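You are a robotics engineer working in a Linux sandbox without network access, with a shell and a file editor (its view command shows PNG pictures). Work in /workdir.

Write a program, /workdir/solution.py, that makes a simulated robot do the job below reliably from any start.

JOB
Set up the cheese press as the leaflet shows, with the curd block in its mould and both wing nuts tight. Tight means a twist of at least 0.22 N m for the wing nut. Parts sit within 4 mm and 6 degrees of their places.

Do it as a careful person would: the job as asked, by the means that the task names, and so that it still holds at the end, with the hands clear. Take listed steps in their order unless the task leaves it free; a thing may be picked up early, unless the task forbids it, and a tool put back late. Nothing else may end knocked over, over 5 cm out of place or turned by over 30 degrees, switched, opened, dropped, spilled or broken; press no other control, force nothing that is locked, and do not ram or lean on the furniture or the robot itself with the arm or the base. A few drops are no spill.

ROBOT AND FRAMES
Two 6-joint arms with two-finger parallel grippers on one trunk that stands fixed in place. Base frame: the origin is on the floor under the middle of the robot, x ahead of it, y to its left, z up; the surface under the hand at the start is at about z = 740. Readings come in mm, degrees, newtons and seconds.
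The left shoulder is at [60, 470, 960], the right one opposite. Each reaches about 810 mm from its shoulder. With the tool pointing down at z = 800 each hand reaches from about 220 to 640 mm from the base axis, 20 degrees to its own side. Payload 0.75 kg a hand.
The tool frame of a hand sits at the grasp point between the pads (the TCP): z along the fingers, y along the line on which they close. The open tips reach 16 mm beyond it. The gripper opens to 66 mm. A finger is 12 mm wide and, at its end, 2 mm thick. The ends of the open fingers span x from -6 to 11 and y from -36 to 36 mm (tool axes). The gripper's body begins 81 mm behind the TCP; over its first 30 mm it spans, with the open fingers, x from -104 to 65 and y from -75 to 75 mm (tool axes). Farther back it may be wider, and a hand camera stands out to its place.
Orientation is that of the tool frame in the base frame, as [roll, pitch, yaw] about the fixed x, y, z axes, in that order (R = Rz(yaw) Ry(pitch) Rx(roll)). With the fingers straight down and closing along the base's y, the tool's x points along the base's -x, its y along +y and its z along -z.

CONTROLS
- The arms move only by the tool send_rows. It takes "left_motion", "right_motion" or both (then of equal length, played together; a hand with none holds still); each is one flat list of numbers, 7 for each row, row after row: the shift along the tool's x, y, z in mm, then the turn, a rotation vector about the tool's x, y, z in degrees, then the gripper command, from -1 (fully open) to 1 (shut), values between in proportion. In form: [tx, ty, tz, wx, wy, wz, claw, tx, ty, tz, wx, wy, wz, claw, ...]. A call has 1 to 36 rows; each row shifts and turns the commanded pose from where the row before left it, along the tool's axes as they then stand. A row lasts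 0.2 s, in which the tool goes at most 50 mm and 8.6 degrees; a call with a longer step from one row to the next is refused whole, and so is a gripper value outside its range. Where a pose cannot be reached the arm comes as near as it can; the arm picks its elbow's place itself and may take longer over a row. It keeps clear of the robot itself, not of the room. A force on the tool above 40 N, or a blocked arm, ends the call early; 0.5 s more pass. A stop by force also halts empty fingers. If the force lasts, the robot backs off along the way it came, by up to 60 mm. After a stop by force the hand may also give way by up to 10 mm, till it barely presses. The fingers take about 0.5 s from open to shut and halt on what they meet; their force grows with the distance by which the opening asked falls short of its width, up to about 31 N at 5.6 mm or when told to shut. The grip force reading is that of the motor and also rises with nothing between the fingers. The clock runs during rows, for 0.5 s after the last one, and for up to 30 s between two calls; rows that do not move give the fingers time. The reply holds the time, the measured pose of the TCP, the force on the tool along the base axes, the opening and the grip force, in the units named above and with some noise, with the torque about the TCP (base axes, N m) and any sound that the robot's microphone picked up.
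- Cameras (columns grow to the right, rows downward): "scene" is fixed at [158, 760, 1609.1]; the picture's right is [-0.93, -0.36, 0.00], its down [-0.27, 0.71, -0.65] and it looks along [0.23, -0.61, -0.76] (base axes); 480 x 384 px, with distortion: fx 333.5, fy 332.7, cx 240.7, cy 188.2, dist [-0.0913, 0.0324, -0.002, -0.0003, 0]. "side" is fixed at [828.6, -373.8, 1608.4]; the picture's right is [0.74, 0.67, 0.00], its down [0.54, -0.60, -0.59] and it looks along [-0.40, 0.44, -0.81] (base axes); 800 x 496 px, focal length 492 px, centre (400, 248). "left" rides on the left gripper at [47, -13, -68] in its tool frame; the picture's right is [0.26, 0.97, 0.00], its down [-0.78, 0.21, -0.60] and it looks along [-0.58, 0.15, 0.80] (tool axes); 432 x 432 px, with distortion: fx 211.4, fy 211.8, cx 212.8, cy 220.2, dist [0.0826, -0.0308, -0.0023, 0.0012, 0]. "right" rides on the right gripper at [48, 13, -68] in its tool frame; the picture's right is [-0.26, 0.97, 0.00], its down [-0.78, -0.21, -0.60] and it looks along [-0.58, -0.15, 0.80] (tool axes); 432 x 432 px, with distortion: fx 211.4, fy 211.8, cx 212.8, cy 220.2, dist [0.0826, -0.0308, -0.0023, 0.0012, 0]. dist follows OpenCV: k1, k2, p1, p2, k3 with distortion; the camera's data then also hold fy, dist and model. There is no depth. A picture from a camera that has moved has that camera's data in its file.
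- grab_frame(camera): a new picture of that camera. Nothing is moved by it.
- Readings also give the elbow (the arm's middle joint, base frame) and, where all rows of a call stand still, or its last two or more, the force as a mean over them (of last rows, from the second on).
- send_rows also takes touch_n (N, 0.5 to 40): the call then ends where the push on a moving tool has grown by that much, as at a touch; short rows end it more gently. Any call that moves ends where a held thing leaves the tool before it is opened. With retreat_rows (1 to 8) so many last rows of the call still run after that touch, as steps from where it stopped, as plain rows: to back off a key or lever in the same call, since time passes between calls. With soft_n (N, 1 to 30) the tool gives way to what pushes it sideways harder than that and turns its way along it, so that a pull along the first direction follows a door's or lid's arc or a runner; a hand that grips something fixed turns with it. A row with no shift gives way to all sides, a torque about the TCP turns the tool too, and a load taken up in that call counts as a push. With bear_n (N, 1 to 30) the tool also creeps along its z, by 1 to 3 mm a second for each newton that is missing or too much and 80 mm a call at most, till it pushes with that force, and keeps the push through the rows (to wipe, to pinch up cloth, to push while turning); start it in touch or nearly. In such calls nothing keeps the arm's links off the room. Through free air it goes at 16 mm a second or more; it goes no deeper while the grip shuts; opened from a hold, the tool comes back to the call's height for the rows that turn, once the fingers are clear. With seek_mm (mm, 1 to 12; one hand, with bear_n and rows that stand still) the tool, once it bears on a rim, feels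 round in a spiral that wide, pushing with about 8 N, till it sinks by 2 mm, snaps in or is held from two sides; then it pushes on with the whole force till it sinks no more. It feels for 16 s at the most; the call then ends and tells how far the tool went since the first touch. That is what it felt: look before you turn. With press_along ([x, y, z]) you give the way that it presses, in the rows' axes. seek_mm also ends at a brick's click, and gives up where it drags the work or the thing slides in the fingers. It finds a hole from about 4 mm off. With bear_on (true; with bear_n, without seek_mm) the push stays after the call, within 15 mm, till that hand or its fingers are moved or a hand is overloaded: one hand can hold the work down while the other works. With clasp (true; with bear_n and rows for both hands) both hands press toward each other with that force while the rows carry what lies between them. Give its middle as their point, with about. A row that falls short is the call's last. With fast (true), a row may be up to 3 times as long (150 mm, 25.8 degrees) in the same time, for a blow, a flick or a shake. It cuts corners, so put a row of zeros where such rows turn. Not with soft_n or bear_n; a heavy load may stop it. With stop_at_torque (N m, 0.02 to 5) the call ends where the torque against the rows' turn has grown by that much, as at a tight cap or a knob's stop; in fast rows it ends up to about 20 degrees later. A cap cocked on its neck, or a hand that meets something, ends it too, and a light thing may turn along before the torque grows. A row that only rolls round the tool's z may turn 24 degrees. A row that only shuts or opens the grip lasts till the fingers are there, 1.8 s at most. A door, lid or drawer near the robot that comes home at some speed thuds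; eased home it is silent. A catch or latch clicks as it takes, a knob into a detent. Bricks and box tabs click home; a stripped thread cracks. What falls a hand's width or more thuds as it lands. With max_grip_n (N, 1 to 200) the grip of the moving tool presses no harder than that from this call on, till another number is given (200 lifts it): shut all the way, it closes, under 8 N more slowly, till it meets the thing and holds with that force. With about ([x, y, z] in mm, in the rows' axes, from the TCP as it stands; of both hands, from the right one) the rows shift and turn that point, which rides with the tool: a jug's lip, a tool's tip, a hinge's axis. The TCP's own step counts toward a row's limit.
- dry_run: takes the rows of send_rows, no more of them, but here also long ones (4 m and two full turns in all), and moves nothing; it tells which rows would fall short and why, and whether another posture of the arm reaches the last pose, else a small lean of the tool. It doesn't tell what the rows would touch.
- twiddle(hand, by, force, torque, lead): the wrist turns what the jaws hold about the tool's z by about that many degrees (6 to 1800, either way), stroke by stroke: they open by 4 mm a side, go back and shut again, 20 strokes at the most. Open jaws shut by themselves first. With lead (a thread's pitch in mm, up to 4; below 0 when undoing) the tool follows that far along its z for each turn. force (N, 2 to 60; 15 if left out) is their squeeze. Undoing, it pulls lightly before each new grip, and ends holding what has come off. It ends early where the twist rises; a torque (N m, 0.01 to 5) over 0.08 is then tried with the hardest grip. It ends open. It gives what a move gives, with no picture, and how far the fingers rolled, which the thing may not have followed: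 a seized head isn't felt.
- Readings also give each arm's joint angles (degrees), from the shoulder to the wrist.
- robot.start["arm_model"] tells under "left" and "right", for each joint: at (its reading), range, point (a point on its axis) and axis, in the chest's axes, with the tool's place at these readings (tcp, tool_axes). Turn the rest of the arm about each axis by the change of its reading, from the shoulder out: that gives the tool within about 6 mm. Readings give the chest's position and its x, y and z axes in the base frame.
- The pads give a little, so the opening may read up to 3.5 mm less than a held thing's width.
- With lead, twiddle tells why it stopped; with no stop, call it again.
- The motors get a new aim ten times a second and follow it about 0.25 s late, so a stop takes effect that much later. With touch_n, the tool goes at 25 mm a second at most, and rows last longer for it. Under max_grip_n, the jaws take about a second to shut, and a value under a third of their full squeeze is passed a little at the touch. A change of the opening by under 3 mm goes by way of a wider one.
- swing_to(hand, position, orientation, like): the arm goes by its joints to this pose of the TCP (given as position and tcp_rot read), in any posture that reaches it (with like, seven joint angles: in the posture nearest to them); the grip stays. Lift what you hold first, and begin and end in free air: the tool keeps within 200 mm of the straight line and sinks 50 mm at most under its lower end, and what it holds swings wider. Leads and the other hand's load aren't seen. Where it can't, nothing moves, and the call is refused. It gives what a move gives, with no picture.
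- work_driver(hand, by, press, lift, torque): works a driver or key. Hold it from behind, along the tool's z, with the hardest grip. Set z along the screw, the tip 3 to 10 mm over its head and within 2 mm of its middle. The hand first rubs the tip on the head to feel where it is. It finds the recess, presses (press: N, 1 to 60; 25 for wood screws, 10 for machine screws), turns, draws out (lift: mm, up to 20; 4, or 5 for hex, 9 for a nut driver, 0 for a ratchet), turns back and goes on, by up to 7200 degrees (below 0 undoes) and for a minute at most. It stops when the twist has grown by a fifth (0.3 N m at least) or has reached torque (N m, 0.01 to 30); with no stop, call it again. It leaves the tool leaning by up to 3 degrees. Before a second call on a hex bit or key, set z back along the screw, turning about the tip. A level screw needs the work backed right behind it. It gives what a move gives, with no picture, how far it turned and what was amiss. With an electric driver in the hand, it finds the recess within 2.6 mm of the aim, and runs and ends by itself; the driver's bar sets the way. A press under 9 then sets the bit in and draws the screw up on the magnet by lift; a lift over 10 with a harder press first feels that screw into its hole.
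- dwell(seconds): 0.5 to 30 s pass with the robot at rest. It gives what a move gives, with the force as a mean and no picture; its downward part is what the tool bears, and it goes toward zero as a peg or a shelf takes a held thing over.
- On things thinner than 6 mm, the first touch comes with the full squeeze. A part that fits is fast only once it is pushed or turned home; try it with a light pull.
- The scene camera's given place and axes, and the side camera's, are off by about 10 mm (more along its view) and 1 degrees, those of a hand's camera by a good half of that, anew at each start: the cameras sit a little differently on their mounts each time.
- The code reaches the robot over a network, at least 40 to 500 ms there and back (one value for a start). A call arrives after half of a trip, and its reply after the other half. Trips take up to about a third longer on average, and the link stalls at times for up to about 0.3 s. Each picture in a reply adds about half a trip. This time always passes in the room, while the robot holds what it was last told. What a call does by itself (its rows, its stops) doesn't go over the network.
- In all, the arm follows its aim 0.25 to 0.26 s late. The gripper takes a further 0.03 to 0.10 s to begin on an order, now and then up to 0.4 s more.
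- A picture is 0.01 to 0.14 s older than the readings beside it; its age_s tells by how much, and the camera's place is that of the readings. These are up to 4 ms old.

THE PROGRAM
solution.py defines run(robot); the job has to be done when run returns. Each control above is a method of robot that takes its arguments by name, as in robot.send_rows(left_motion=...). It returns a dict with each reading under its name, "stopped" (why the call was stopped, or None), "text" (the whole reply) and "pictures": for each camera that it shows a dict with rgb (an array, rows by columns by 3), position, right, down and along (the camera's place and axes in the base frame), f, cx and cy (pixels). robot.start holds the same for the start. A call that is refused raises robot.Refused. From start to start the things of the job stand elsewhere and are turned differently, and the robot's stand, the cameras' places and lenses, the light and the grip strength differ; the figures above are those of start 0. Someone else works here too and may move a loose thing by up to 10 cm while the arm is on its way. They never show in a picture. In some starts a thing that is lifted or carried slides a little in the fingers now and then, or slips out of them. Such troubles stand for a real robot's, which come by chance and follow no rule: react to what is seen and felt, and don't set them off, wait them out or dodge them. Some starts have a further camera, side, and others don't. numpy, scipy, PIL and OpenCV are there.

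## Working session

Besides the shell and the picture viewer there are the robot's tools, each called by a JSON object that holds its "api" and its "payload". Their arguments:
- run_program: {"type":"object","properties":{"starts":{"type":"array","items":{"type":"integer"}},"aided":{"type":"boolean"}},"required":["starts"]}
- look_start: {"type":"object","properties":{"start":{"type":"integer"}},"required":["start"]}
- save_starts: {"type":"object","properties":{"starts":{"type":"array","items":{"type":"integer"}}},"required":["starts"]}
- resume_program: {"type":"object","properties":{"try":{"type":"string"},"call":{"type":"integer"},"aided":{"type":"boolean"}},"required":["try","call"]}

Start 0 reads:
t: 0.0
left_position: [304.6, 179.5, 1090.7]
left_tcp_rot: [179.5, -0.6, 179.8]
left_wrist_force: [0.0, 0.0, -0.3]
left_wrist_torque: [0.01, 0.03, 0.01]
left_grip_width: 65.8
left_grasp_force: 0.0
left_joint angles: [49.9, 4.9, 0.0, 78.1, 0.2, 97.8, 49.7]
left_elbow: [116.4, 405.9, 1253.8]
right_position: [340.8, -89.7, 1006.9]
right_tcp_rot: [-179.2, -0.5, -179.7]
right_wrist_force: [-0.3, 0.9, -1.3]
right_wrist_torque: [-0.05, 0.02, -0.01]
right_grip_width: 65.9
right_grasp_force: 0.1
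right_joint angles: [53.6, 24.0, 0.0, 66.7, -0.1, 90.3, 53.3]
right_elbow: [166.5, -328.4, 1208.5]
chest position: [0.0, 0.0, 960.1]
chest axes: [[1.0, -0.0002, 0.0], [0.0002, 1.0, 0.0], [0.0, 0.0, 1.0]]
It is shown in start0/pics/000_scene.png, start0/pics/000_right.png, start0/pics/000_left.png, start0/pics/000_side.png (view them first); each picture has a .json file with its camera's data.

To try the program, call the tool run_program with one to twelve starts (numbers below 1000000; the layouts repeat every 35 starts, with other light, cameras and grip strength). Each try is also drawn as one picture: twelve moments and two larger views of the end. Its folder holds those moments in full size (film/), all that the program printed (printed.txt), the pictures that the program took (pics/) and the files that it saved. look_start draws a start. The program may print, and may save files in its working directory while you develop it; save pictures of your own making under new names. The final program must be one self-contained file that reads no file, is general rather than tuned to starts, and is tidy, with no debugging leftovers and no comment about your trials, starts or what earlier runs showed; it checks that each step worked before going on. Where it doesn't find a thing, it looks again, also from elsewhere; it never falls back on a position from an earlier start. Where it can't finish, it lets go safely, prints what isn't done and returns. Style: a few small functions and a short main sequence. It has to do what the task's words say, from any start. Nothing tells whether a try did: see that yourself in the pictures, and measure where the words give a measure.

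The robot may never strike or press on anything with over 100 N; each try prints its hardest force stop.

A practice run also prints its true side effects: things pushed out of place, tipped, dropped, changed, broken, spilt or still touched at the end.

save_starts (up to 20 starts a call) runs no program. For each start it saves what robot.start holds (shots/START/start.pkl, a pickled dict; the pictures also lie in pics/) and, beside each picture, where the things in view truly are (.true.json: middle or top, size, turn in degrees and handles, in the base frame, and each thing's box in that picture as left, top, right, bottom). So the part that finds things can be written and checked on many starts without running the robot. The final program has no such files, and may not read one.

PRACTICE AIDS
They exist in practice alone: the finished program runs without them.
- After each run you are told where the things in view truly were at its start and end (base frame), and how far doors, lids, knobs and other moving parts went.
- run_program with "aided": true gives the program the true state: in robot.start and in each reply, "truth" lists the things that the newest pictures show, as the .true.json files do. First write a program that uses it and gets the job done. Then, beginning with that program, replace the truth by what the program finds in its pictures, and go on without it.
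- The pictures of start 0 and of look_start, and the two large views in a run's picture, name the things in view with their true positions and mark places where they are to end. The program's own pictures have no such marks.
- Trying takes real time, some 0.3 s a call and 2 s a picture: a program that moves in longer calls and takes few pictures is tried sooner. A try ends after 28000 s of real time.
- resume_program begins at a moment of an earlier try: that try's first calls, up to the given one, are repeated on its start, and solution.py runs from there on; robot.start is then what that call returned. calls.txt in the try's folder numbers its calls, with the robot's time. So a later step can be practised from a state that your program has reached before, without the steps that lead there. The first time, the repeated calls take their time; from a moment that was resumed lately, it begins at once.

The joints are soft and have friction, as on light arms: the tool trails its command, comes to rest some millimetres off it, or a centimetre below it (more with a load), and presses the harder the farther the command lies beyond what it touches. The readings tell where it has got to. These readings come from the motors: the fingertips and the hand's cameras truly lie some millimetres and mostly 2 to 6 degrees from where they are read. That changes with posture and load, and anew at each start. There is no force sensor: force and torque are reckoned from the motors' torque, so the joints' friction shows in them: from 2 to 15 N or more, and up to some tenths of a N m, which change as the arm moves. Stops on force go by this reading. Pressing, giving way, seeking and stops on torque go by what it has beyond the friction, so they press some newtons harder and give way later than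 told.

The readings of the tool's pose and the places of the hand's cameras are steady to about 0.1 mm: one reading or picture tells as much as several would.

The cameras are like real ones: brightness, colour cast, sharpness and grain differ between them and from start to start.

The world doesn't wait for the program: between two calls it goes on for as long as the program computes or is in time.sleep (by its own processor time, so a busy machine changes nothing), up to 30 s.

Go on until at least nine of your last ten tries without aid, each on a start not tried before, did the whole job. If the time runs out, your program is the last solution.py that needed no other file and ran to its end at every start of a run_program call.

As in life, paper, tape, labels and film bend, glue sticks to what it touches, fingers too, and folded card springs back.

```bash
cd /workdir; ls -laR . | head -50; cat start0/pics/*.json; nproc; python3 -V
```

```text
.:
total 16
drwxr-xr-x  4 agent agent 4096 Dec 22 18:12 .
drwxr-xr-x 22 root  root  4096 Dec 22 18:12 ..
drwxr-xr-x  2 agent agent 4096 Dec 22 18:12 pics
drwxr-xr-x  3 agent agent 4096 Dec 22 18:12 start0

./pics:
total 8
drwxr-xr-x 2 agent agent 4096 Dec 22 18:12 .
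drwxr-xr-x 4 agent agent 4096 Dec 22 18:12 ..

./start0:
total 12
drwxr-xr-x 3 agent agent 4096 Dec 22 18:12 .
drwxr-xr-x 4 agent agent 4096 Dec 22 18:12 ..
drwxr-xr-x 2 agent agent 4096 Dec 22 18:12 pics

./start0/pics:
total 1340
drwxr-xr-x 2 agent agent   4096 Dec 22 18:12 .
drwxr-xr-x 3 agent agent   4096 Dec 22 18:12 ..
-rw-r--r-- 1 agent agent    274 Jan  1  1970 000_left.json
-rw-r--r-- 1 agent agent 254804 Jan  1  1970 000_left.png
-rw-r--r-- 1 agent agent    277 Jan  1  1970 000_right.json
-rw-r--r-- 1 agent agent 231606 Jan  1  1970 000_right.png
-rw-r--r-- 1 agent agent    274 Jan  1  1970 000_scene.json
-rw-r--r-- 1 agent agent 261336 Jan  1  1970 000_scene.png
-rw-r--r-- 1 agent agent    196 Jan  1  1970 000_side.json
-rw-r--r-- 1 agent agent 591830 Jan  1  1970 000_side.png
{"position": [258.3, 167.2, 1158.9], "right": [-0.2528, 0.9674, 0.0114], "down": [0.783, 0.1976, 0.5898], "along": [0.5683, 0.1581, -0.8075], "f": 211.4, "cx": 212.8, "cy": 220.2, "fy": 211.8, "dist": [0.0826, -0.0308, -0.0023, 0.0012, 0], "model": "radial", "age_s": 0.054}{"position": [293.8, -76.1, 1074.5], "right": [0.2519, 0.9676, -0.0162], "down": [0.7814, -0.1935, 0.5932], "along": [0.5709, -0.1621, -0.8048], "f": 211.4, "cx": 212.8, "cy": 220.2, "fy": 211.8, "dist": [0.0826, -0.0308, -0.0023, 0.0012, 0], "model": "radial", "age_s": 0.051}{"position": [158.0, 760.0, 1609.1], "right": [-0.9339, -0.3576, 0.0], "down": [-0.2707, 0.7071, -0.6532], "along": [0.2336, -0.61, -0.7572], "f": 333.5, "cx": 240.7, "cy": 188.2, "fy": 332.7, "dist": [-0.0913, 0.0324, -0.002, -0.0003, 0], "model": "radial", "age_s": 0.104}{"position": [828.6, -373.8, 1608.4], "right": [0.7392, 0.6734, 0.0], "down": [0.5442, -0.5974, -0.5889], "along": [-0.3966, 0.4354, -0.8082], "f": 491.7, "cx": 400.0, "cy": 248.0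, "age_s": 0.052}2
Python 3.13.15
```

View /workdir/start0/pics/000_scene.png

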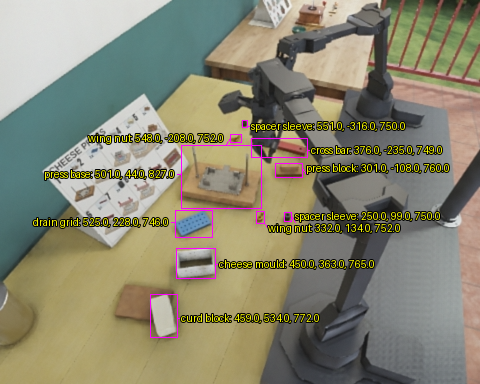

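View /workdir/start0/pics/000_right.png

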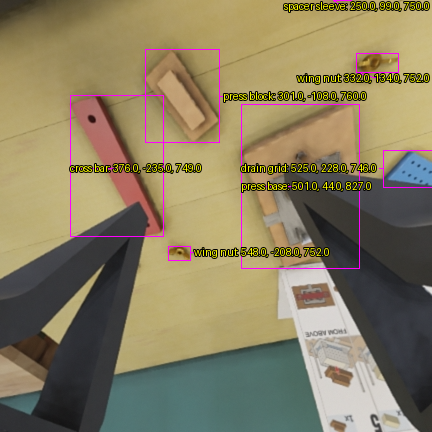

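View /workdir/start0/pics/000_left.png

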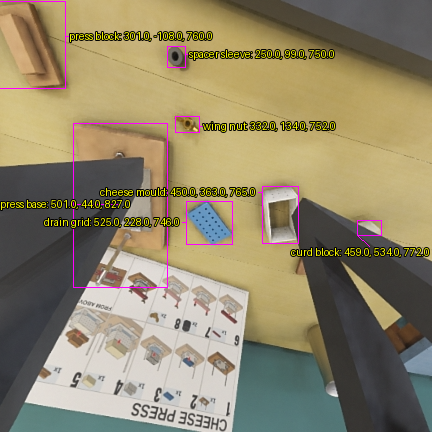

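View /workdir/start0/pics/000_side.png

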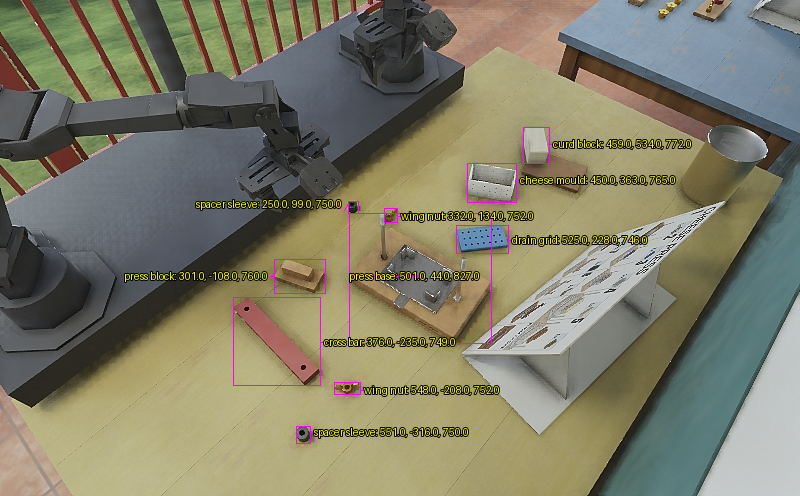

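{"api": "save_starts", "payload": {"starts": [0,1,2,3,4,5,6,7,8,9,10,11,12,13,14,15,16,17,18,19]}}

```text
shots/0: start.pkl, pics/000_scene.true.json, pics/000_right.true.json, pics/000_left.true.json, pics/000_side.true.json
shots/1: start.pkl, pics/000_scene.true.json, pics/000_right.true.json, pics/000_left.true.json, pics/000_side.true.json
shots/2: start.pkl, pics/000_scene.true.json, pics/000_right.true.json, pics/000_left.true.json, pics/000_side.true.json
shots/3: start.pkl, pics/000_scene.true.json, pics/000_right.true.json, pics/000_left.true.json, pics/000_side.true.json
shots/4: start.pkl, pics/000_scene.true.json, pics/000_right.true.json, pics/000_left.true.json, pics/000_side.true.json
shots/5: start.pkl, pics/000_scene.true.json, pics/000_right.true.json, pics/000_left.true.json, pics/000_side.true.json
shots/6: start.pkl, pics/000_scene.true.json, pics/000_right.true.json, pics/000_left.true.json, pics/000_side.true.json
shots/7: start.pkl, pics/000_scene.true.json, pics/000_right.true.json, pics/000_left.true.json, pics/000_side.true.json
shots/8: start.pkl, pics/000_scene.true.json, pics/000_right.true.json, pics/000_left.true.json, pics/000_side.true.json
shots/9: start.pkl, pics/000_scene.true.json, pics/000_right.true.json, pics/000_left.true.json, pics/000_side.true.json
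shots/10: start.pkl, pics/000_scene.true.json, pics/000_right.true.json, pics/000_left.true.json, pics/000_side.true.json
shots/11: start.pkl, pics/000_scene.true.json, pics/000_right.true.json, pics/000_left.true.json, pics/000_side.true.json
shots/12: start.pkl, pics/000_scene.true.json, pics/000_right.true.json, pics/000_left.true.json, pics/000_side.true.json
shots/13: start.pkl, pics/000_scene.true.json, pics/000_right.true.json, pics/000_left.true.json, pics/000_side.true.json
shots/14: start.pkl, pics/000_scene.true.json, pics/000_right.true.json, pics/000_left.true.json, pics/000_side.true.json
shots/15: start.pkl, pics/000_scene.true.json, pics/000_right.true.json, pics/000_left.true.json, pics/000_side.true.json
shots/16: start.pkl, pics/000_scene.true.json, pics/000_right.true.json, pics/000_left.true.json, pics/000_side.true.json
shots/17: start.pkl, pics/000_scene.true.json, pics/000_right.true.json, pics/000_left.true.json, pics/000_side.true.json
shots/18: start.pkl, pics/000_scene.true.json, pics/000_right.true.json, pics/000_left.true.json, pics/000_side.true.json
shots/19: start.pkl, pics/000_scene.true.json, pics/000_right.true.json, pics/000_left.true.json, pics/000_side.true.json
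```

{"api": "save_starts", "payload": {"starts": [20,21,22,23,24,25,26,27,28,29,30,31,32,33,34]}}

```text
shots/20: start.pkl, pics/000_scene.true.json, pics/000_right.true.json, pics/000_left.true.json, pics/000_side.true.json
shots/21: start.pkl, pics/000_scene.true.json, pics/000_right.true.json, pics/000_left.true.json, pics/000_side.true.json
shots/22: start.pkl, pics/000_scene.true.json, pics/000_right.true.json, pics/000_left.true.json, pics/000_side.true.json
shots/23: start.pkl, pics/000_scene.true.json, pics/000_right.true.json, pics/000_left.true.json, pics/000_side.true.json
shots/24: start.pkl, pics/000_scene.true.json, pics/000_right.true.json, pics/000_left.true.json, pics/000_side.true.json
shots/25: start.pkl, pics/000_scene.true.json, pics/000_right.true.json, pics/000_left.true.json, pics/000_side.true.json
shots/26: start.pkl, pics/000_scene.true.json, pics/000_right.true.json, pics/000_left.true.json, pics/000_side.true.json
shots/27: start.pkl, pics/000_scene.true.json, pics/000_right.true.json, pics/000_left.true.json, pics/000_side.true.json
shots/28: start.pkl, pics/000_scene.true.json, pics/000_right.true.json, pics/000_left.true.json, pics/000_side.true.json
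shots/29: start.pkl, pics/000_scene.true.json, pics/000_right.true.json, pics/000_left.true.json, pics/000_side.true.json
shots/30: start.pkl, pics/000_scene.true.json, pics/000_right.true.json, pics/000_left.true.json, pics/000_side.true.json
shots/31: start.pkl, pics/000_scene.true.json, pics/000_right.true.json, pics/000_left.true.json, pics/000_side.true.json
shots/32: start.pkl, pics/000_scene.true.json, pics/000_right.true.json, pics/000_left.true.json, pics/000_side.true.json
shots/33: start.pkl, pics/000_scene.true.json, pics/000_right.true.json, pics/000_left.true.json, pics/000_side.true.json
shots/34: start.pkl, pics/000_scene.true.json, pics/000_right.true.json, pics/000_left.true.json, pics/000_side.true.json
```

```bash
cd /workdir; ls -R shots/0 shots/1; cat shots/0/pics/000_side.true.json; echo; python3 -c "
import pickle
d=pickle.load(open('shots/0/start.pkl','rb'))
for k,v in d.items():
    if k=='pictures':
        for c,p in v.items():
            print(c,{a:(b if a!='rgb' else b.shape) for a,b in p.items()})
    else: print(k,':',v)
"
```

```text
shots/0:
pics
start.pkl

shots/0/pics:
000_left.json
000_left.png
000_left.true.json
000_right.json
000_right.png
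000_right.true.json
000_scene.json
000_scene.png
000_scene.true.json
000_side.json
000_side.png
000_side.true.json

shots/1:
pics
start.pkl

shots/1/pics:
000_left.json
000_left.png
000_left.true.json
000_right.json
000_right.png
000_right.true.json
000_scene.json
000_scene.png
000_scene.true.json
000_side.json
000_side.png
000_side.true.json
{"time_s": 0.0, "things": [{"name": "press base", "centre": [501.0, 44.0, 827.0], "size": [250.0, 150.0, 175.0], "yaw": 8.0, "tilt": 0, "foot_top_z": [740.0, 915.0], "box": [349, 213, 491, 343]}, {"name": "drain grid", "centre": [525.0, 228.0, 746.0], "size": [104.0, 58.0, 12.0], "yaw": -131.0, "tilt": 0, "foot_top_z": [740.0, 752.0], "box": [456, 225, 508, 253]}, {"name": "cheese mould", "centre": [450.0, 363.0, 765.0], "size": [104.0, 58.0, 50.0], "yaw": 28.0, "tilt": 0, "foot_top_z": [740.0, 790.0], "box": [467, 163, 516, 202]}, {"name": "curd block", "centre": [459.0, 534.0, 772.0], "size": [92.0, 46.0, 40.0], "yaw": 130.0, "tilt": 0, "foot_top_z": [752.0, 792.0], "box": [523, 127, 549, 163]}, {"name": "press block", "centre": [301.0, -108.0, 760.0], "size": [94.0, 48.0, 40.0], "yaw": -159.0, "tilt": 0, "foot_top_z": [740.0, 780.0], "box": [274, 259, 325, 293]}, {"name": "cross bar", "centre": [376.0, -235.0, 749.0], "size": [220.0, 36.0, 18.0], "yaw": -2.0, "tilt": 0, "foot_top_z": [740.0, 758.0], "box": [233, 297, 320, 385]}, {"name": "spacer sleeve", "centre": [551.0, -316.0, 750.0], "size": [22.0, 22.0, 20.0], "yaw": 72.0, "tilt": 0, "foot_top_z": [740.0, 760.0], "box": [296, 426, 310, 443]}, {"name": "spacer sleeve", "centre": [250.0, 99.0, 750.0], "size": [22.0, 22.0, 20.0], "yaw": -51.0, "tilt": 0, "foot_top_z": [740.0, 760.0], "box": [348, 201, 358, 213]}, {"name": "wing nut", "centre": [332.0, 134.0, 752.0], "size": [46.0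, 18.0, 24.0], "yaw": -102.0, "tilt": 0, "foot_top_z": [740.0, 764.0], "box": [384, 208, 397, 222]}, {"name": "wing nut", "centre": [548.0, -208.0, 752.0], "size": [46.0, 18.0, 24.0], "yaw": 49.0, "tilt": 0, "foot_top_z": [740.0, 764.0], "box": [334, 382, 360, 394]}]}
stopped : None
text : t: 0.0
left_position: [304.6, 179.5, 1090.7]
left_tcp_rot: [179.5, -0.6, 179.8]
left_wrist_force: [0.0, 0.0, -0.3]
left_wrist_torque: [0.01, 0.03, 0.01]
left_grip_width: 65.8
left_grasp_force: 0.0
left_joint angles: [49.9, 4.9, 0.0, 78.1, 0.2, 97.8, 49.7]
left_elbow: [116.4, 405.9, 1253.8]
right_position: [340.8, -89.7, 1006.9]
right_tcp_rot: [-179.2, -0.5, -179.7]
right_wrist_force: [-0.3, 0.9, -1.3]
right_wrist_torque: [-0.05, 0.02, -0.01]
right_grip_width: 65.9
right_grasp_force: 0.1
right_joint angles: [53.6, 24.0, 0.0, 66.7, -0.1, 90.3, 53.3]
right_elbow: [166.5, -328.4, 1208.5]
chest position: [0.0, 0.0, 960.1]
chest axes: [[1.0, -0.0002, 0.0], [0.0002, 1.0, 0.0], [0.0, 0.0, 1.0]]
t : 0.0
left_position : [304.6, 179.5, 1090.7]
left_tcp_rot : [179.5, -0.6, 179.8]
left_wrist_force : [0.0, 0.0, -0.3]
left_wrist_torque : [0.01, 0.03, 0.01]
left_grip_width : 65.8
left_grasp_force : 0.0
left_joint angles : [49.9, 4.9, 0.0, 78.1, 0.2, 97.8, 49.7]
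left_elbow : [116.4, 405.9, 1253.8]
right_position : [340.8, -89.7, 1006.9]
right_tcp_rot : [-179.2, -0.5, -179.7]
right_wrist_force : [-0.3, 0.9, -1.3]
right_wrist_torque : [-0.05, 0.02, -0.01]
right_grip_width : 65.9
right_grasp_force : 0.1
right_joint angles : [53.6, 24.0, 0.0, 66.7, -0.1, 90.3, 53.3]
right_elbow : [166.5, -328.4, 1208.5]
chest position : [0.0, 0.0, 960.1]
chest axes : [[1.0, -0.0002, 0.0], [0.0002, 1.0, 0.0], [0.0, 0.0, 1.0]]
scene {'position': array([ 158. ,  760. , 1609.1]), 'right': array([-0.9339, -0.3576,  0.    ]), 'down': array([-0.2707,  0.7071, -0.6532]), 'along': array([ 0.2336, -0.61  , -0.7572]), 'f': 333.5, 'cx': 240.7, 'cy': 188.2, 'fy': 332.7, 'dist': array([-0.0913,  0.0324, -0.002 , -0.0003,  0.    ]), 'model': 'radial', 'age_s': 0.104, 'rgb': (384, 480, 3)}
right {'position': array([ 293.8,  -76.1, 1074.5]), 'right': array([ 0.2519,  0.9676, -0.0162]), 'down': array([ 0.7814, -0.1935,  0.5932]), 'along': array([ 0.5709, -0.1621, -0.8048]), 'f': 211.4, 'cx': 212.8, 'cy': 220.2, 'fy': 211.8, 'dist': array([ 0.0826, -0.0308, -0.0023,  0.0012,  0.    ]), 'model': 'radial', 'age_s': 0.051, 'rgb': (432, 432, 3)}
left {'position': array([ 258.3,  167.2, 1158.9]), 'right': array([-0.2528,  0.9674,  0.0114]), 'down': array([0.783 , 0.1976, 0.5898]), 'along': array([ 0.5683,  0.1581, -0.8075]), 'f': 211.4, 'cx': 212.8, 'cy': 220.2, 'fy': 211.8, 'dist': array([ 0.0826, -0.0308, -0.0023,  0.0012,  0.    ]), 'model': 'radial', 'age_s': 0.054, 'rgb': (432, 432, 3)}
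side {'position': array([ 828.6, -373.8, 1608.4]), 'right': array([0.7392, 0.6734, 0.    ]), 'down': array([ 0.5442, -0.5974, -0.5889]), 'along': array([-0.3966,  0.4354, -0.8082]), 'f': 491.7, 'cx': 400.0, 'cy': 248.0, 'age_s': 0.052, 'rgb': (496, 800, 3)}
arm_model : {'left': {'at': [49.85, 4.87, 0.0, 78.13, 0.15, 97.84, 49.66], 'range': [[-175.0, 175.0], [-104.0, 70.0], [0.0, 0.0], [2.0, 178.0], [-175.0, 175.0], [-105.0, 126.0], [-175.0, 175.0]], 'point': [[60.0, 470.0, -48.0], [60.0, 470.0, 0.0], [60.0, 470.0, 0.0], [114.7, 405.2, 293.9], [242.7, 253.5, 318.3], [306.7, 177.6, 330.4], [305.5, 178.6, 225.7]], 'axis': [[0.0, 0.0, -1.0], [0.7644, 0.6448, 0.0], [0.0, 0.0, 0.0], [0.7644, 0.6448, 0.0], [-0.64, 0.7587, -0.1219], [0.7646, 0.6445, -0.0026], [0.0114, -0.0095, 0.9999]], 'slides': [False, False, False, False, False, False, False], 'tcp': [304.5, 179.5, 130.7], 'tool_axes': [[-0.9999, 0.0029, 0.0107], [0.003, 1.0, 0.0094], [-0.0106, 0.0095, -0.9999]]}, 'right': {'at': [53.61, 23.98, 0.0, 66.65, -0.1, 90.34, 53.3], 'range': [[-175.0, 175.0], [-104.0, 70.0], [0.0, 0.0], [2.0, 178.0], [-175.0, 175.0], [-105.0, 126.0], [-175.0, 175.0]], 'point': [[60.0, -470.0, -48.1], [60.0, -470.0, 0.0], [60.0, -470.0, 0.0], [164.6, -328.1, 249.9], [283.3, -167.1, 247.7], [342.6, -86.6, 246.6], [341.7, -88.1, 141.9]], 'axis': [[0.0, 0.0, 1.0], [-0.805, 0.5933, 0.0], [0.0, 0.0, 0.0], [-0.805, 0.5933, 0.0], [0.5932, 0.8049, -0.011], [-0.805, 0.5933, -0.0017], [-0.0087, -0.0146, -0.9999]], 'slides': [False, False, False, False, False, False, False], 'tcp': [340.9, -89.5, 46.9], 'tool_axes': [[-1.0, -0.0046, 0.0079], [-0.0047, 0.9999, -0.0145], [-0.0079, -0.0146, -0.9999]]}}
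```

```bash
cd /workdir; mkdir -p dev view; cat > dev/montage.py <<'E'
import pickle,cv2,numpy as np,json,glob
ims=[]
for s in range(35):
    d=pickle.load(open(f'shots/{s}/start.pkl','rb'))
    print(s,list(d['pictures']),d['left_position'],d['right_position'],d['chest position'],d['arm_model']['left']['point'][1],[ (c,p['rgb'].shape,p['f']) for c,p in d['pictures'].items()], d['pictures']['scene']['position'])
    im=cv2.resize(d['pictures']['scene']['rgb'],(480,384)).copy()
    cv2.putText(im,str(s),(5,25),0,1,(255,0,0),2)
    ims.append(im)
ims.append(ims[0]*0)
for k in range(3):
    g=np.vstack([np.hstack(ims[k*12+r*4:k*12+r*4+4]) for r in range(3)])
    cv2.imwrite(f'view/scene{k}.png',g[...,::-1])
E
python3 dev/montage.py
```

```text
0 ['scene', 'right', 'left', 'side'] [304.6, 179.5, 1090.7] [340.8, -89.7, 1006.9] [0.0, 0.0, 960.1] [60.0, 470.0, 0.0] [('scene', (384, 480, 3), 333.5), ('right', (432, 432, 3), 211.4), ('left', (432, 432, 3), 211.4), ('side', (496, 800, 3), 491.7)] [ 158.   760.  1609.1]
1 ['scene', 'right', 'left', 'side'] [345.5, 67.8, 963.7] [351.2, -226.4, 1018.6] [0.0, 0.0, 959.9] [60.0, 470.0, 0.0] [('scene', (384, 480, 3), 476.0), ('right', (432, 432, 3), 211.4), ('left', (432, 432, 3), 211.4), ('side', (496, 800, 3), 681.4)] [  820.7 -1000.1  1615. ]
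2 ['scene', 'right', 'left', 'side'] [338.0, 100.4, 985.1] [351.9, -225.5, 1072.1] [0.1, -0.0, 960.0] [60.0, 470.0, 0.0] [('scene', (384, 480, 3), 357.7), ('right', (432, 432, 3), 211.4), ('left', (432, 432, 3), 211.4), ('side', (496, 800, 3), 681.4)] [ 659.  -560.3 1611.3]
3 ['scene', 'right', 'left', 'side'] [340.3, 92.6, 1017.4] [358.2, -215.0, 1021.6] [0.1, -0.1, 960.0] [60.0, 470.0, 0.0] [('scene', (384, 480, 3), 372.1), ('right', (432, 432, 3), 211.4), ('left', (432, 432, 3), 211.4), ('side', (496, 800, 3), 681.4)] [ 835.9 -331.8 1589.7]
4 ['scene', 'right', 'left', 'side'] [350.1, 33.1, 1002.2] [454.2, -362.5, 1009.8] [-0.0, 0.0, 960.0] [60.0, 470.0, 0.0] [('scene', (384, 480, 3), 379.8), ('right', (432, 432, 3), 211.4), ('left', (432, 432, 3), 211.4), ('side', (496, 800, 3), 681.4)] [ 722.6 -674.3 1382.6]
5 ['scene', 'right', 'left', 'side'] [335.8, 249.5, 1086.3] [279.0, -72.6, 1042.6] [-0.1, 0.1, 959.9] [60.0, 470.0, 0.0] [('scene', (384, 480, 3), 476.0), ('right', (432, 432, 3), 211.4), ('left', (432, 432, 3), 211.4), ('side', (496, 800, 3), 497.7)] [ -69.8 -696.1 1886.3]
6 ['scene', 'right', 'left', 'side'] [343.9, 74.5, 963.4] [410.9, -266.1, 1012.8] [-0.0, -0.2, 959.9] [60.0, 470.0, 0.0] [('scene', (384, 480, 3), 327.2), ('right', (432, 432, 3), 211.4), ('left', (432, 432, 3), 211.4), ('side', (496, 800, 3), 664.9)] [ 841.3 -443.5 1667. ]
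7 ['scene', 'right', 'left', 'side'] [354.2, 221.6, 1048.6] [344.7, -70.4, 997.9] [0.2, -0.0, 960.1] [60.0, 470.0, 0.0] [('scene', (384, 480, 3), 453.6), ('right', (432, 432, 3), 211.4), ('left', (432, 432, 3), 211.4), ('side', (496, 800, 3), 648.6)] [ 783.4 -708.5 1887.1]
8 ['scene', 'right', 'left', 'side'] [396.9, 126.1, 963.9] [307.2, -173.5, 1058.8] [0.0, 0.2, 960.0] [60.0, 470.0, 0.0] [('scene', (384, 480, 3), 386.6), ('right', (432, 432, 3), 211.4), ('left', (432, 432, 3), 211.4), ('side', (496, 800, 3), 681.4)] [ 121.1 -568.  1747.3]
9 ['scene', 'right', 'left', 'side'] [276.6, 83.1, 1066.4] [295.6, -194.2, 1093.2] [0.1, -0.1, 960.1] [60.0, 470.0, 0.0] [('scene', (384, 480, 3), 421.5), ('right', (432, 432, 3), 211.4), ('left', (432, 432, 3), 211.4), ('side', (496, 800, 3), 681.4)] [ 295.9  553.6 1573.9]
10 ['scene', 'right', 'left', 'side'] [345.5, 68.0, 963.7] [448.1, -322.8, 986.1] [-0.0, -0.0, 960.1] [60.0, 470.0, 0.0] [('scene', (384, 480, 3), 476.0), ('right', (432, 432, 3), 211.4), ('left', (432, 432, 3), 211.4), ('side', (496, 800, 3), 576.9)] [ 288.  1041.6 1671.4]
11 ['scene', 'right', 'left', 'side'] [406.5, 572.8, 974.1] [312.5, -379.1, 1020.0] [0.0, -0.1, 960.1] [60.0, 470.0, 0.0] [('scene', (384, 480, 3), 403.1), ('right', (432, 432, 3), 211.4), ('left', (432, 432, 3), 211.4), ('side', (496, 800, 3), 681.4)] [  36.  -640.2 1593.7]
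12 ['scene', 'right', 'left', 'side'] [346.6, 61.8, 1018.9] [443.8, -308.1, 1018.0] [-0.1, -0.2, 960.1] [60.0, 470.0, 0.0] [('scene', (384, 480, 3), 361.8), ('right', (432, 432, 3), 211.4), ('left', (432, 432, 3), 211.4), ('side', (496, 800, 3), 681.4)] [ 841.4 -764.4 1389.7]
13 ['scene', 'right', 'left', 'side'] [334.8, 111.1, 1012.5] [259.8, -126.2, 1090.4] [0.1, 0.0, 959.9] [60.0, 470.0, 0.0] [('scene', (384, 480, 3), 476.0), ('right', (432, 432, 3), 211.4), ('left', (432, 432, 3), 211.4), ('side', (496, 800, 3), 546.2)] [ 244.3 -656.3 1521.3]
14 ['scene', 'right', 'left', 'side'] [286.7, 30.3, 1053.0] [346.6, -232.5, 1016.1] [0.2, 0.2, 959.9] [60.0, 470.0, 0.0] [('scene', (384, 480, 3), 449.2), ('right', (432, 432, 3), 211.4), ('left', (432, 432, 3), 211.4), ('side', (496, 800, 3), 578.2)] [ 224.2 -775.  1394.6]
15 ['scene', 'right', 'left', 'side'] [279.8, 70.9, 1073.7] [355.7, -218.0, 1024.6] [0.0, -0.0, 959.9] [60.0, 470.0, 0.0] [('scene', (384, 480, 3), 381.6), ('right', (432, 432, 3), 211.4), ('left', (432, 432, 3), 211.4), ('side', (496, 800, 3), 620.2)] [-339.8 -464.5 1386.9]
16 ['scene', 'right', 'left', 'side'] [336.8, 102.7, 1012.0] [262.5, -120.8, 1079.8] [0.0, 0.0, 960.0] [60.0, 470.0, 0.0] [('scene', (384, 480, 3), 421.2), ('right', (432, 432, 3), 211.4), ('left', (432, 432, 3), 211.4), ('side', (496, 800, 3), 503.8)] [ 134.3 -626.2 1414.2]
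17 ['scene', 'right', 'left', 'side'] [320.6, 147.1, 1015.1] [367.9, -197.6, 1042.1] [-0.1, 0.1, 960.0] [60.0, 470.0, 0.0] [('scene', (384, 480, 3), 376.7), ('right', (432, 432, 3), 211.4), ('left', (432, 432, 3), 211.4), ('side', (496, 800, 3), 681.4)] [ 699.9  571.7 1513.1]
18 ['scene', 'right', 'left', 'side'] [284.1, 50.9, 1050.0] [406.0, -329.3, 1011.4] [-0.1, -0.1, 960.0] [60.0, 470.0, 0.0] [('scene', (384, 480, 3), 318.2), ('right', (432, 432, 3), 211.4), ('left', (432, 432, 3), 211.4), ('side', (496, 800, 3), 681.4)] [ 750.9 -671.1 1669.9]
19 ['scene', 'right', 'left', 'side'] [378.3, 175.5, 1001.4] [333.5, -114.1, 1039.5] [-0.1, -0.0, 960.2] [60.0, 470.0, 0.0] [('scene', (384, 480, 3), 476.0), ('right', (432, 432, 3), 211.4), ('left', (432, 432, 3), 211.4), ('side', (496, 800, 3), 681.4)] [  30.  1104.  1611.5]
20 ['scene', 'right', 'left', 'side'] [338.9, 96.8, 992.7] [362.2, -207.6, 1039.5] [0.2, 0.0, 959.9] [60.0, 470.0, 0.0] [('scene', (384, 480, 3), 346.9), ('right', (432, 432, 3), 211.4), ('left', (432, 432, 3), 211.4), ('side', (496, 800, 3), 681.4)] [ 851.4 -273.7 1691.6]
21 ['scene', 'right', 'left', 'side'] [464.3, 329.5, 1014.1] [347.7, -55.9, 1004.3] [-0.1, -0.1, 960.2] [60.0, 470.0, 0.0] [('scene', (384, 480, 3), 447.6), ('right', (432, 432, 3), 211.4), ('left', (432, 432, 3), 211.4), ('side', (496, 800, 3), 522.6)] [ 100.9 -421.  1733.8]
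22 ['scene', 'right', 'left', 'side'] [392.0, 238.3, 991.3] [348.5, -46.7, 962.4] [-0.0, 0.1, 960.0] [60.0, 470.0, 0.0] [('scene', (384, 480, 3), 418.5), ('right', (432, 432, 3), 211.4), ('left', (432, 432, 3), 211.4), ('side', (496, 800, 3), 550.4)] [  53.4  872.7 1369.8]
23 ['scene', 'right', 'left', 'side'] [328.3, 130.4, 1044.7] [319.9, -149.3, 1062.5] [0.0, -0.0, 960.1] [60.0, 470.0, 0.0] [('scene', (384, 480, 3), 476.0), ('right', (432, 432, 3), 211.4), ('left', (432, 432, 3), 211.4), ('side', (496, 800, 3), 681.4)] [ 149.1  809.7 1400.1]
24 ['scene', 'right', 'left', 'side'] [369.9, 192.5, 1019.9] [336.3, -104.4, 1042.4] [-0.0, -0.2, 960.0] [60.0, 470.0, 0.0] [('scene', (384, 480, 3), 439.8), ('right', (432, 432, 3), 211.4), ('left', (432, 432, 3), 211.4), ('side', (496, 800, 3), 681.4)] [ 744.6  691.1 1534.6]
25 ['scene', 'right', 'left', 'side'] [348.6, 49.6, 1001.7] [445.7, -379.6, 1016.9] [0.2, 0.1, 960.1] [60.0, 470.0, 0.0] [('scene', (384, 480, 3), 400.8), ('right', (432, 432, 3), 211.4), ('left', (432, 432, 3), 211.4), ('side', (496, 800, 3), 681.4)] [ 587.6  442.9 1651.9]
26 ['scene', 'right', 'left', 'side'] [328.6, 126.6, 1013.1] [328.4, -127.4, 1036.6] [-0.1, -0.1, 959.8] [60.0, 470.0, 0.0] [('scene', (384, 480, 3), 445.2), ('right', (432, 432, 3), 211.4), ('left', (432, 432, 3), 211.4), ('side', (496, 800, 3), 598.7)] [  64.9  877.7 1438.6]
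27 ['scene', 'right', 'left', 'side'] [444.4, 310.3, 998.3] [357.2, -677.3, 1039.8] [0.1, -0.2, 960.0] [60.0, 470.0, 0.0] [('scene', (384, 480, 3), 472.1), ('right', (432, 432, 3), 211.4), ('left', (432, 432, 3), 211.4), ('side', (496, 800, 3), 681.4)] [ -49.8 -831.1 2031.4]
28 ['scene', 'right', 'left', 'side'] [370.9, 191.7, 1031.1] [332.0, -117.8, 999.7] [-0.2, -0.1, 959.9] [60.0, 470.0, 0.0] [('scene', (384, 480, 3), 363.7), ('right', (432, 432, 3), 211.4), ('left', (432, 432, 3), 211.4), ('side', (496, 800, 3), 681.4)] [ 217.9 -776.6 1349. ]
29 ['scene', 'right', 'left', 'side'] [345.6, 65.4, 963.5] [342.7, -239.5, 1079.7] [0.0, -0.0, 960.0] [60.0, 470.0, 0.0] [('scene', (384, 480, 3), 476.0), ('right', (432, 432, 3), 211.4), ('left', (432, 432, 3), 211.4), ('side', (496, 800, 3), 681.4)] [ 208.3  611.3 1944.2]
30 ['scene', 'right', 'left', 'side'] [382.0, 166.6, 988.1] [328.3, -129.0, 1030.1] [0.0, 0.0, 960.1] [60.0, 470.0, 0.0] [('scene', (384, 480, 3), 476.0), ('right', (432, 432, 3), 211.4), ('left', (432, 432, 3), 211.4), ('side', (496, 800, 3), 536.7)] [-223.5  609.  2030.7]
31 ['scene', 'right', 'left', 'side'] [335.9, 107.6, 1041.7] [345.3, -235.3, 1057.2] [0.1, -0.1, 959.9] [60.0, 470.0, 0.0] [('scene', (384, 480, 3), 476.0), ('right', (432, 432, 3), 211.4), ('left', (432, 432, 3), 211.4), ('side', (496, 800, 3), 681.1)] [  130.2 -1149.1  1564.8]
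32 ['scene', 'right', 'left', 'side'] [394.0, 610.8, 1028.0] [443.1, -339.9, 994.0] [0.1, 0.2, 960.0] [60.0, 470.0, 0.0] [('scene', (384, 480, 3), 476.0), ('right', (432, 432, 3), 211.4), ('left', (432, 432, 3), 211.4), ('side', (496, 800, 3), 681.4)] [ -35.3  806.3 2065.5]
33 ['scene', 'right', 'left', 'side'] [342.8, 80.4, 1027.1] [423.5, -337.0, 1043.2] [-0.0, 0.0, 960.0] [60.0, 470.0, 0.0] [('scene', (384, 480, 3), 476.0), ('right', (432, 432, 3), 211.4), ('left', (432, 432, 3), 211.4), ('side', (496, 800, 3), 569.6)] [ -202.5 -1090.4  2108. ]
34 ['scene', 'right', 'left', 'side'] [351.6, -3.3, 961.3] [421.3, -424.8, 1016.8] [0.0, -0.0, 960.2] [60.0, 470.0, 0.0] [('scene', (384, 480, 3), 366.0), ('right', (432, 432, 3), 211.4), ('left', (432, 432, 3), 211.4), ('side', (496, 800, 3), 681.4)] [ 710.4 -704.  1549.9]
```

View /workdir/view/scene0.png

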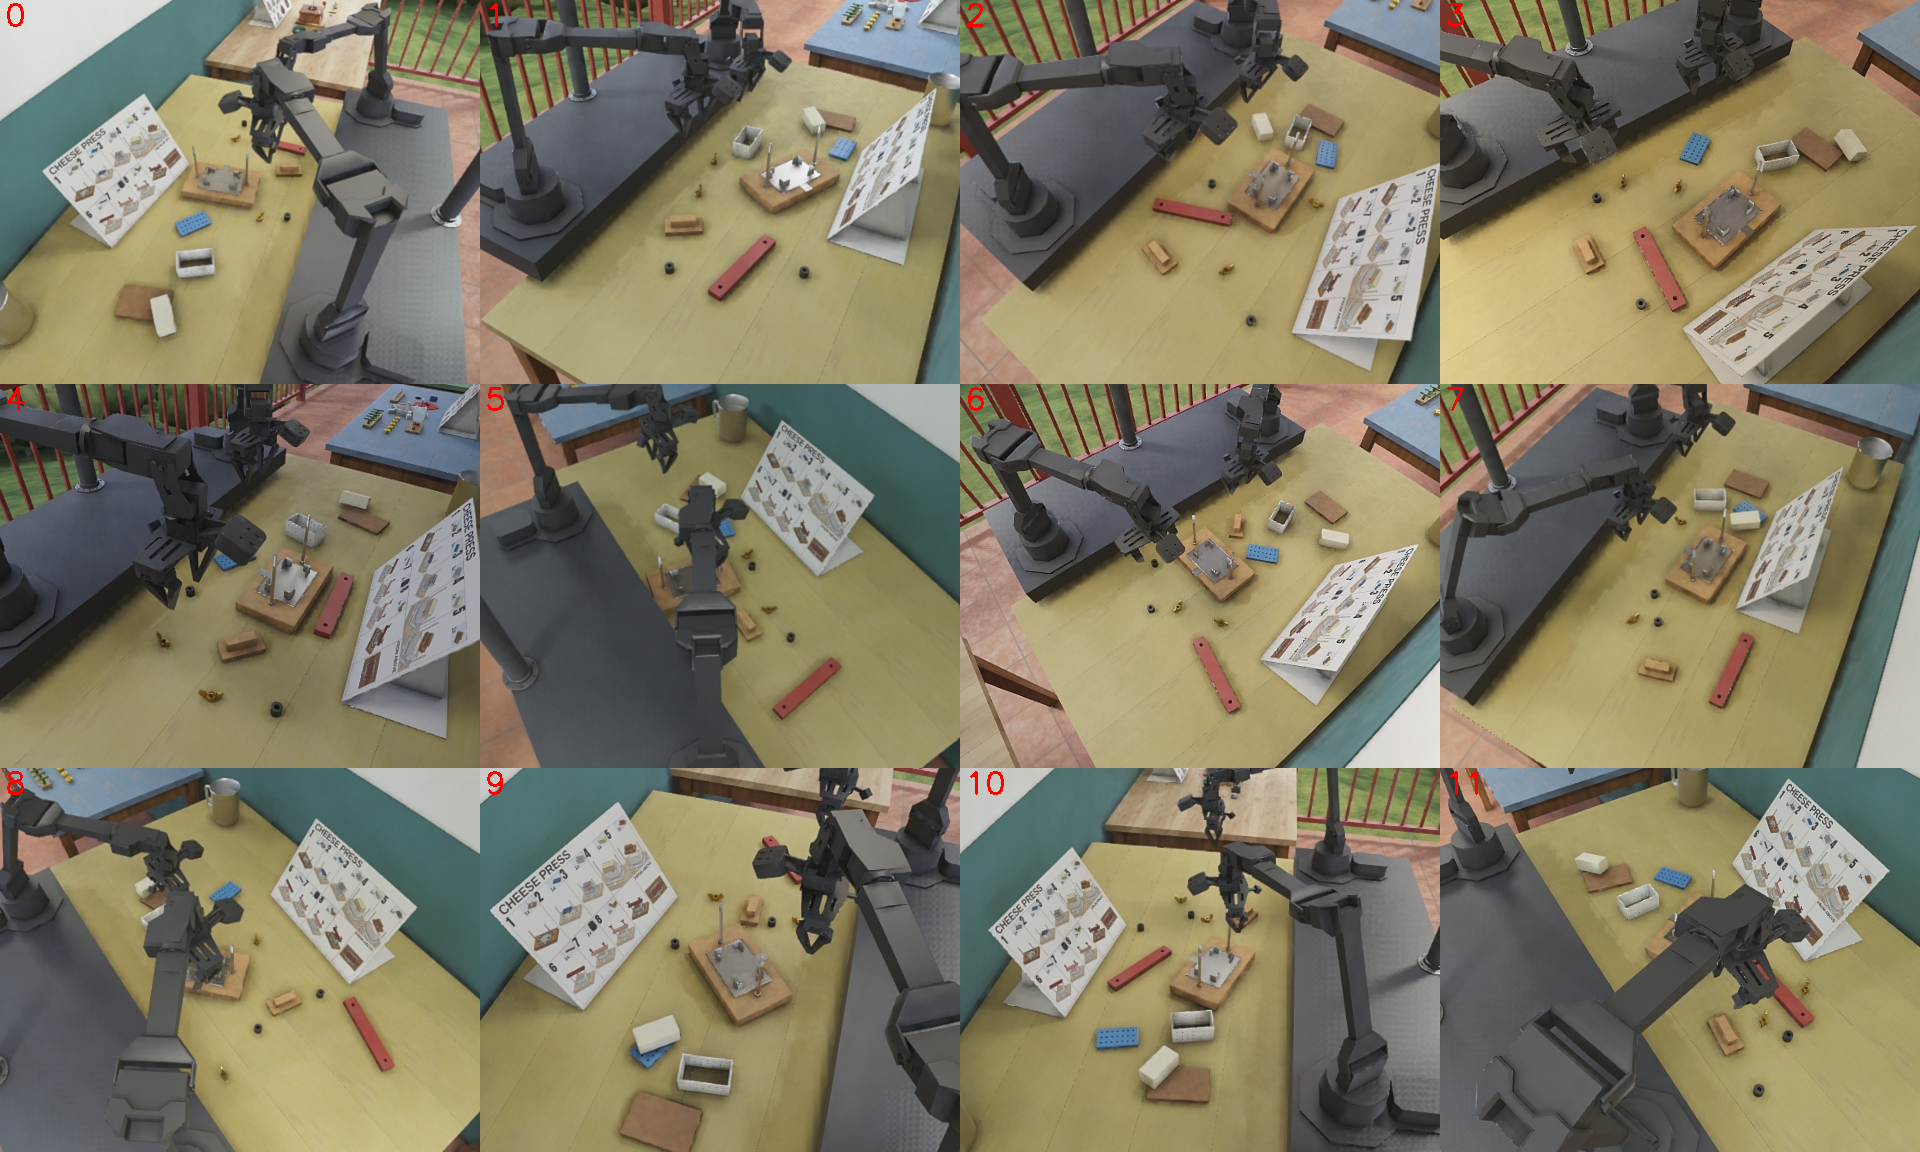

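```bash
cd /workdir; cat > dev/truth.py <<'E'
import json,glob
def truth(s):
    T=[]
    for f in glob.glob(f'/workdir/shots/{s}/pics/*.true.json'):
        for t in json.load(open(f))['things']:
            if not any(u['name']==t['name'] and u['centre']==t['centre'] for u in T): T.append(t)
    return sorted(T,key=lambda t:t['name'])
if __name__=='__main__':
  sizes={}
  for s in range(35):
    T=truth(s)
    print(s,' | '.join(f"{t['name'].split()[0][:4]+t['name'].split()[1][:2]} {t['centre'][0]:.0f},{t['centre'][1]:.0f},{t['yaw']:.0f}"+(f" T{t['tilt']}" if t['tilt'] else '') for t in T))
    for t in T: sizes.setdefault(t['name'],set()).add((tuple(t['size']),tuple(t['foot_top_z'])))
  print(sizes)
E
python3 dev/truth.py
```

```text
0 cheemo 450,363,28 | crosba 376,-235,-2 | curdbl 459,534,130 | draigr 525,228,-131 | presba 501,44,8 | presbl 301,-108,-159 | spacsl 551,-316,72 | spacsl 250,99,-51 | wingnu 332,134,-102 | wingnu 548,-208,49Traceback (most recent call last):
  File "/workdir/dev/truth.py", line 12, in <module>
    print(s,' | '.join(f"{t['name'].split()[0][:4]+t['name'].split()[1][:2]} {t['centre'][0]:.0f},{t['centre'][1]:.0f},{t['yaw']:.0f}"+(f" T{t['tilt']}" if t['tilt'] else '') for t in T))
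            ~~~~~~~~~~^^^^^^^^^^^^^^^^^^^^^^^^^^^^^^^^^^^^^^^^^^^^^^^^^^^^^^^^^^^^^^^^^^^^^^^^^^^^^^^^^^^^^^^^^^^^^^^^^^^^^^^^^^^^^^^^^^^^^^^^^^^^^^^^^^^^^^^^^^^^^^^^^^^^^^^^^^^^^^^^^^^^
  File "/workdir/dev/truth.py", line 12, in <genexpr>
    print(s,' | '.join(f"{t['name'].split()[0][:4]+t['name'].split()[1][:2]} {t['centre'][0]:.0f},{t['centre'][1]:.0f},{t['yaw']:.0f}"+(f" T{t['tilt']}" if t['tilt'] else '') for t in T))
                                                   ~~~~~~~~~~~~~~~~~^^^
IndexError: list index out of range
```

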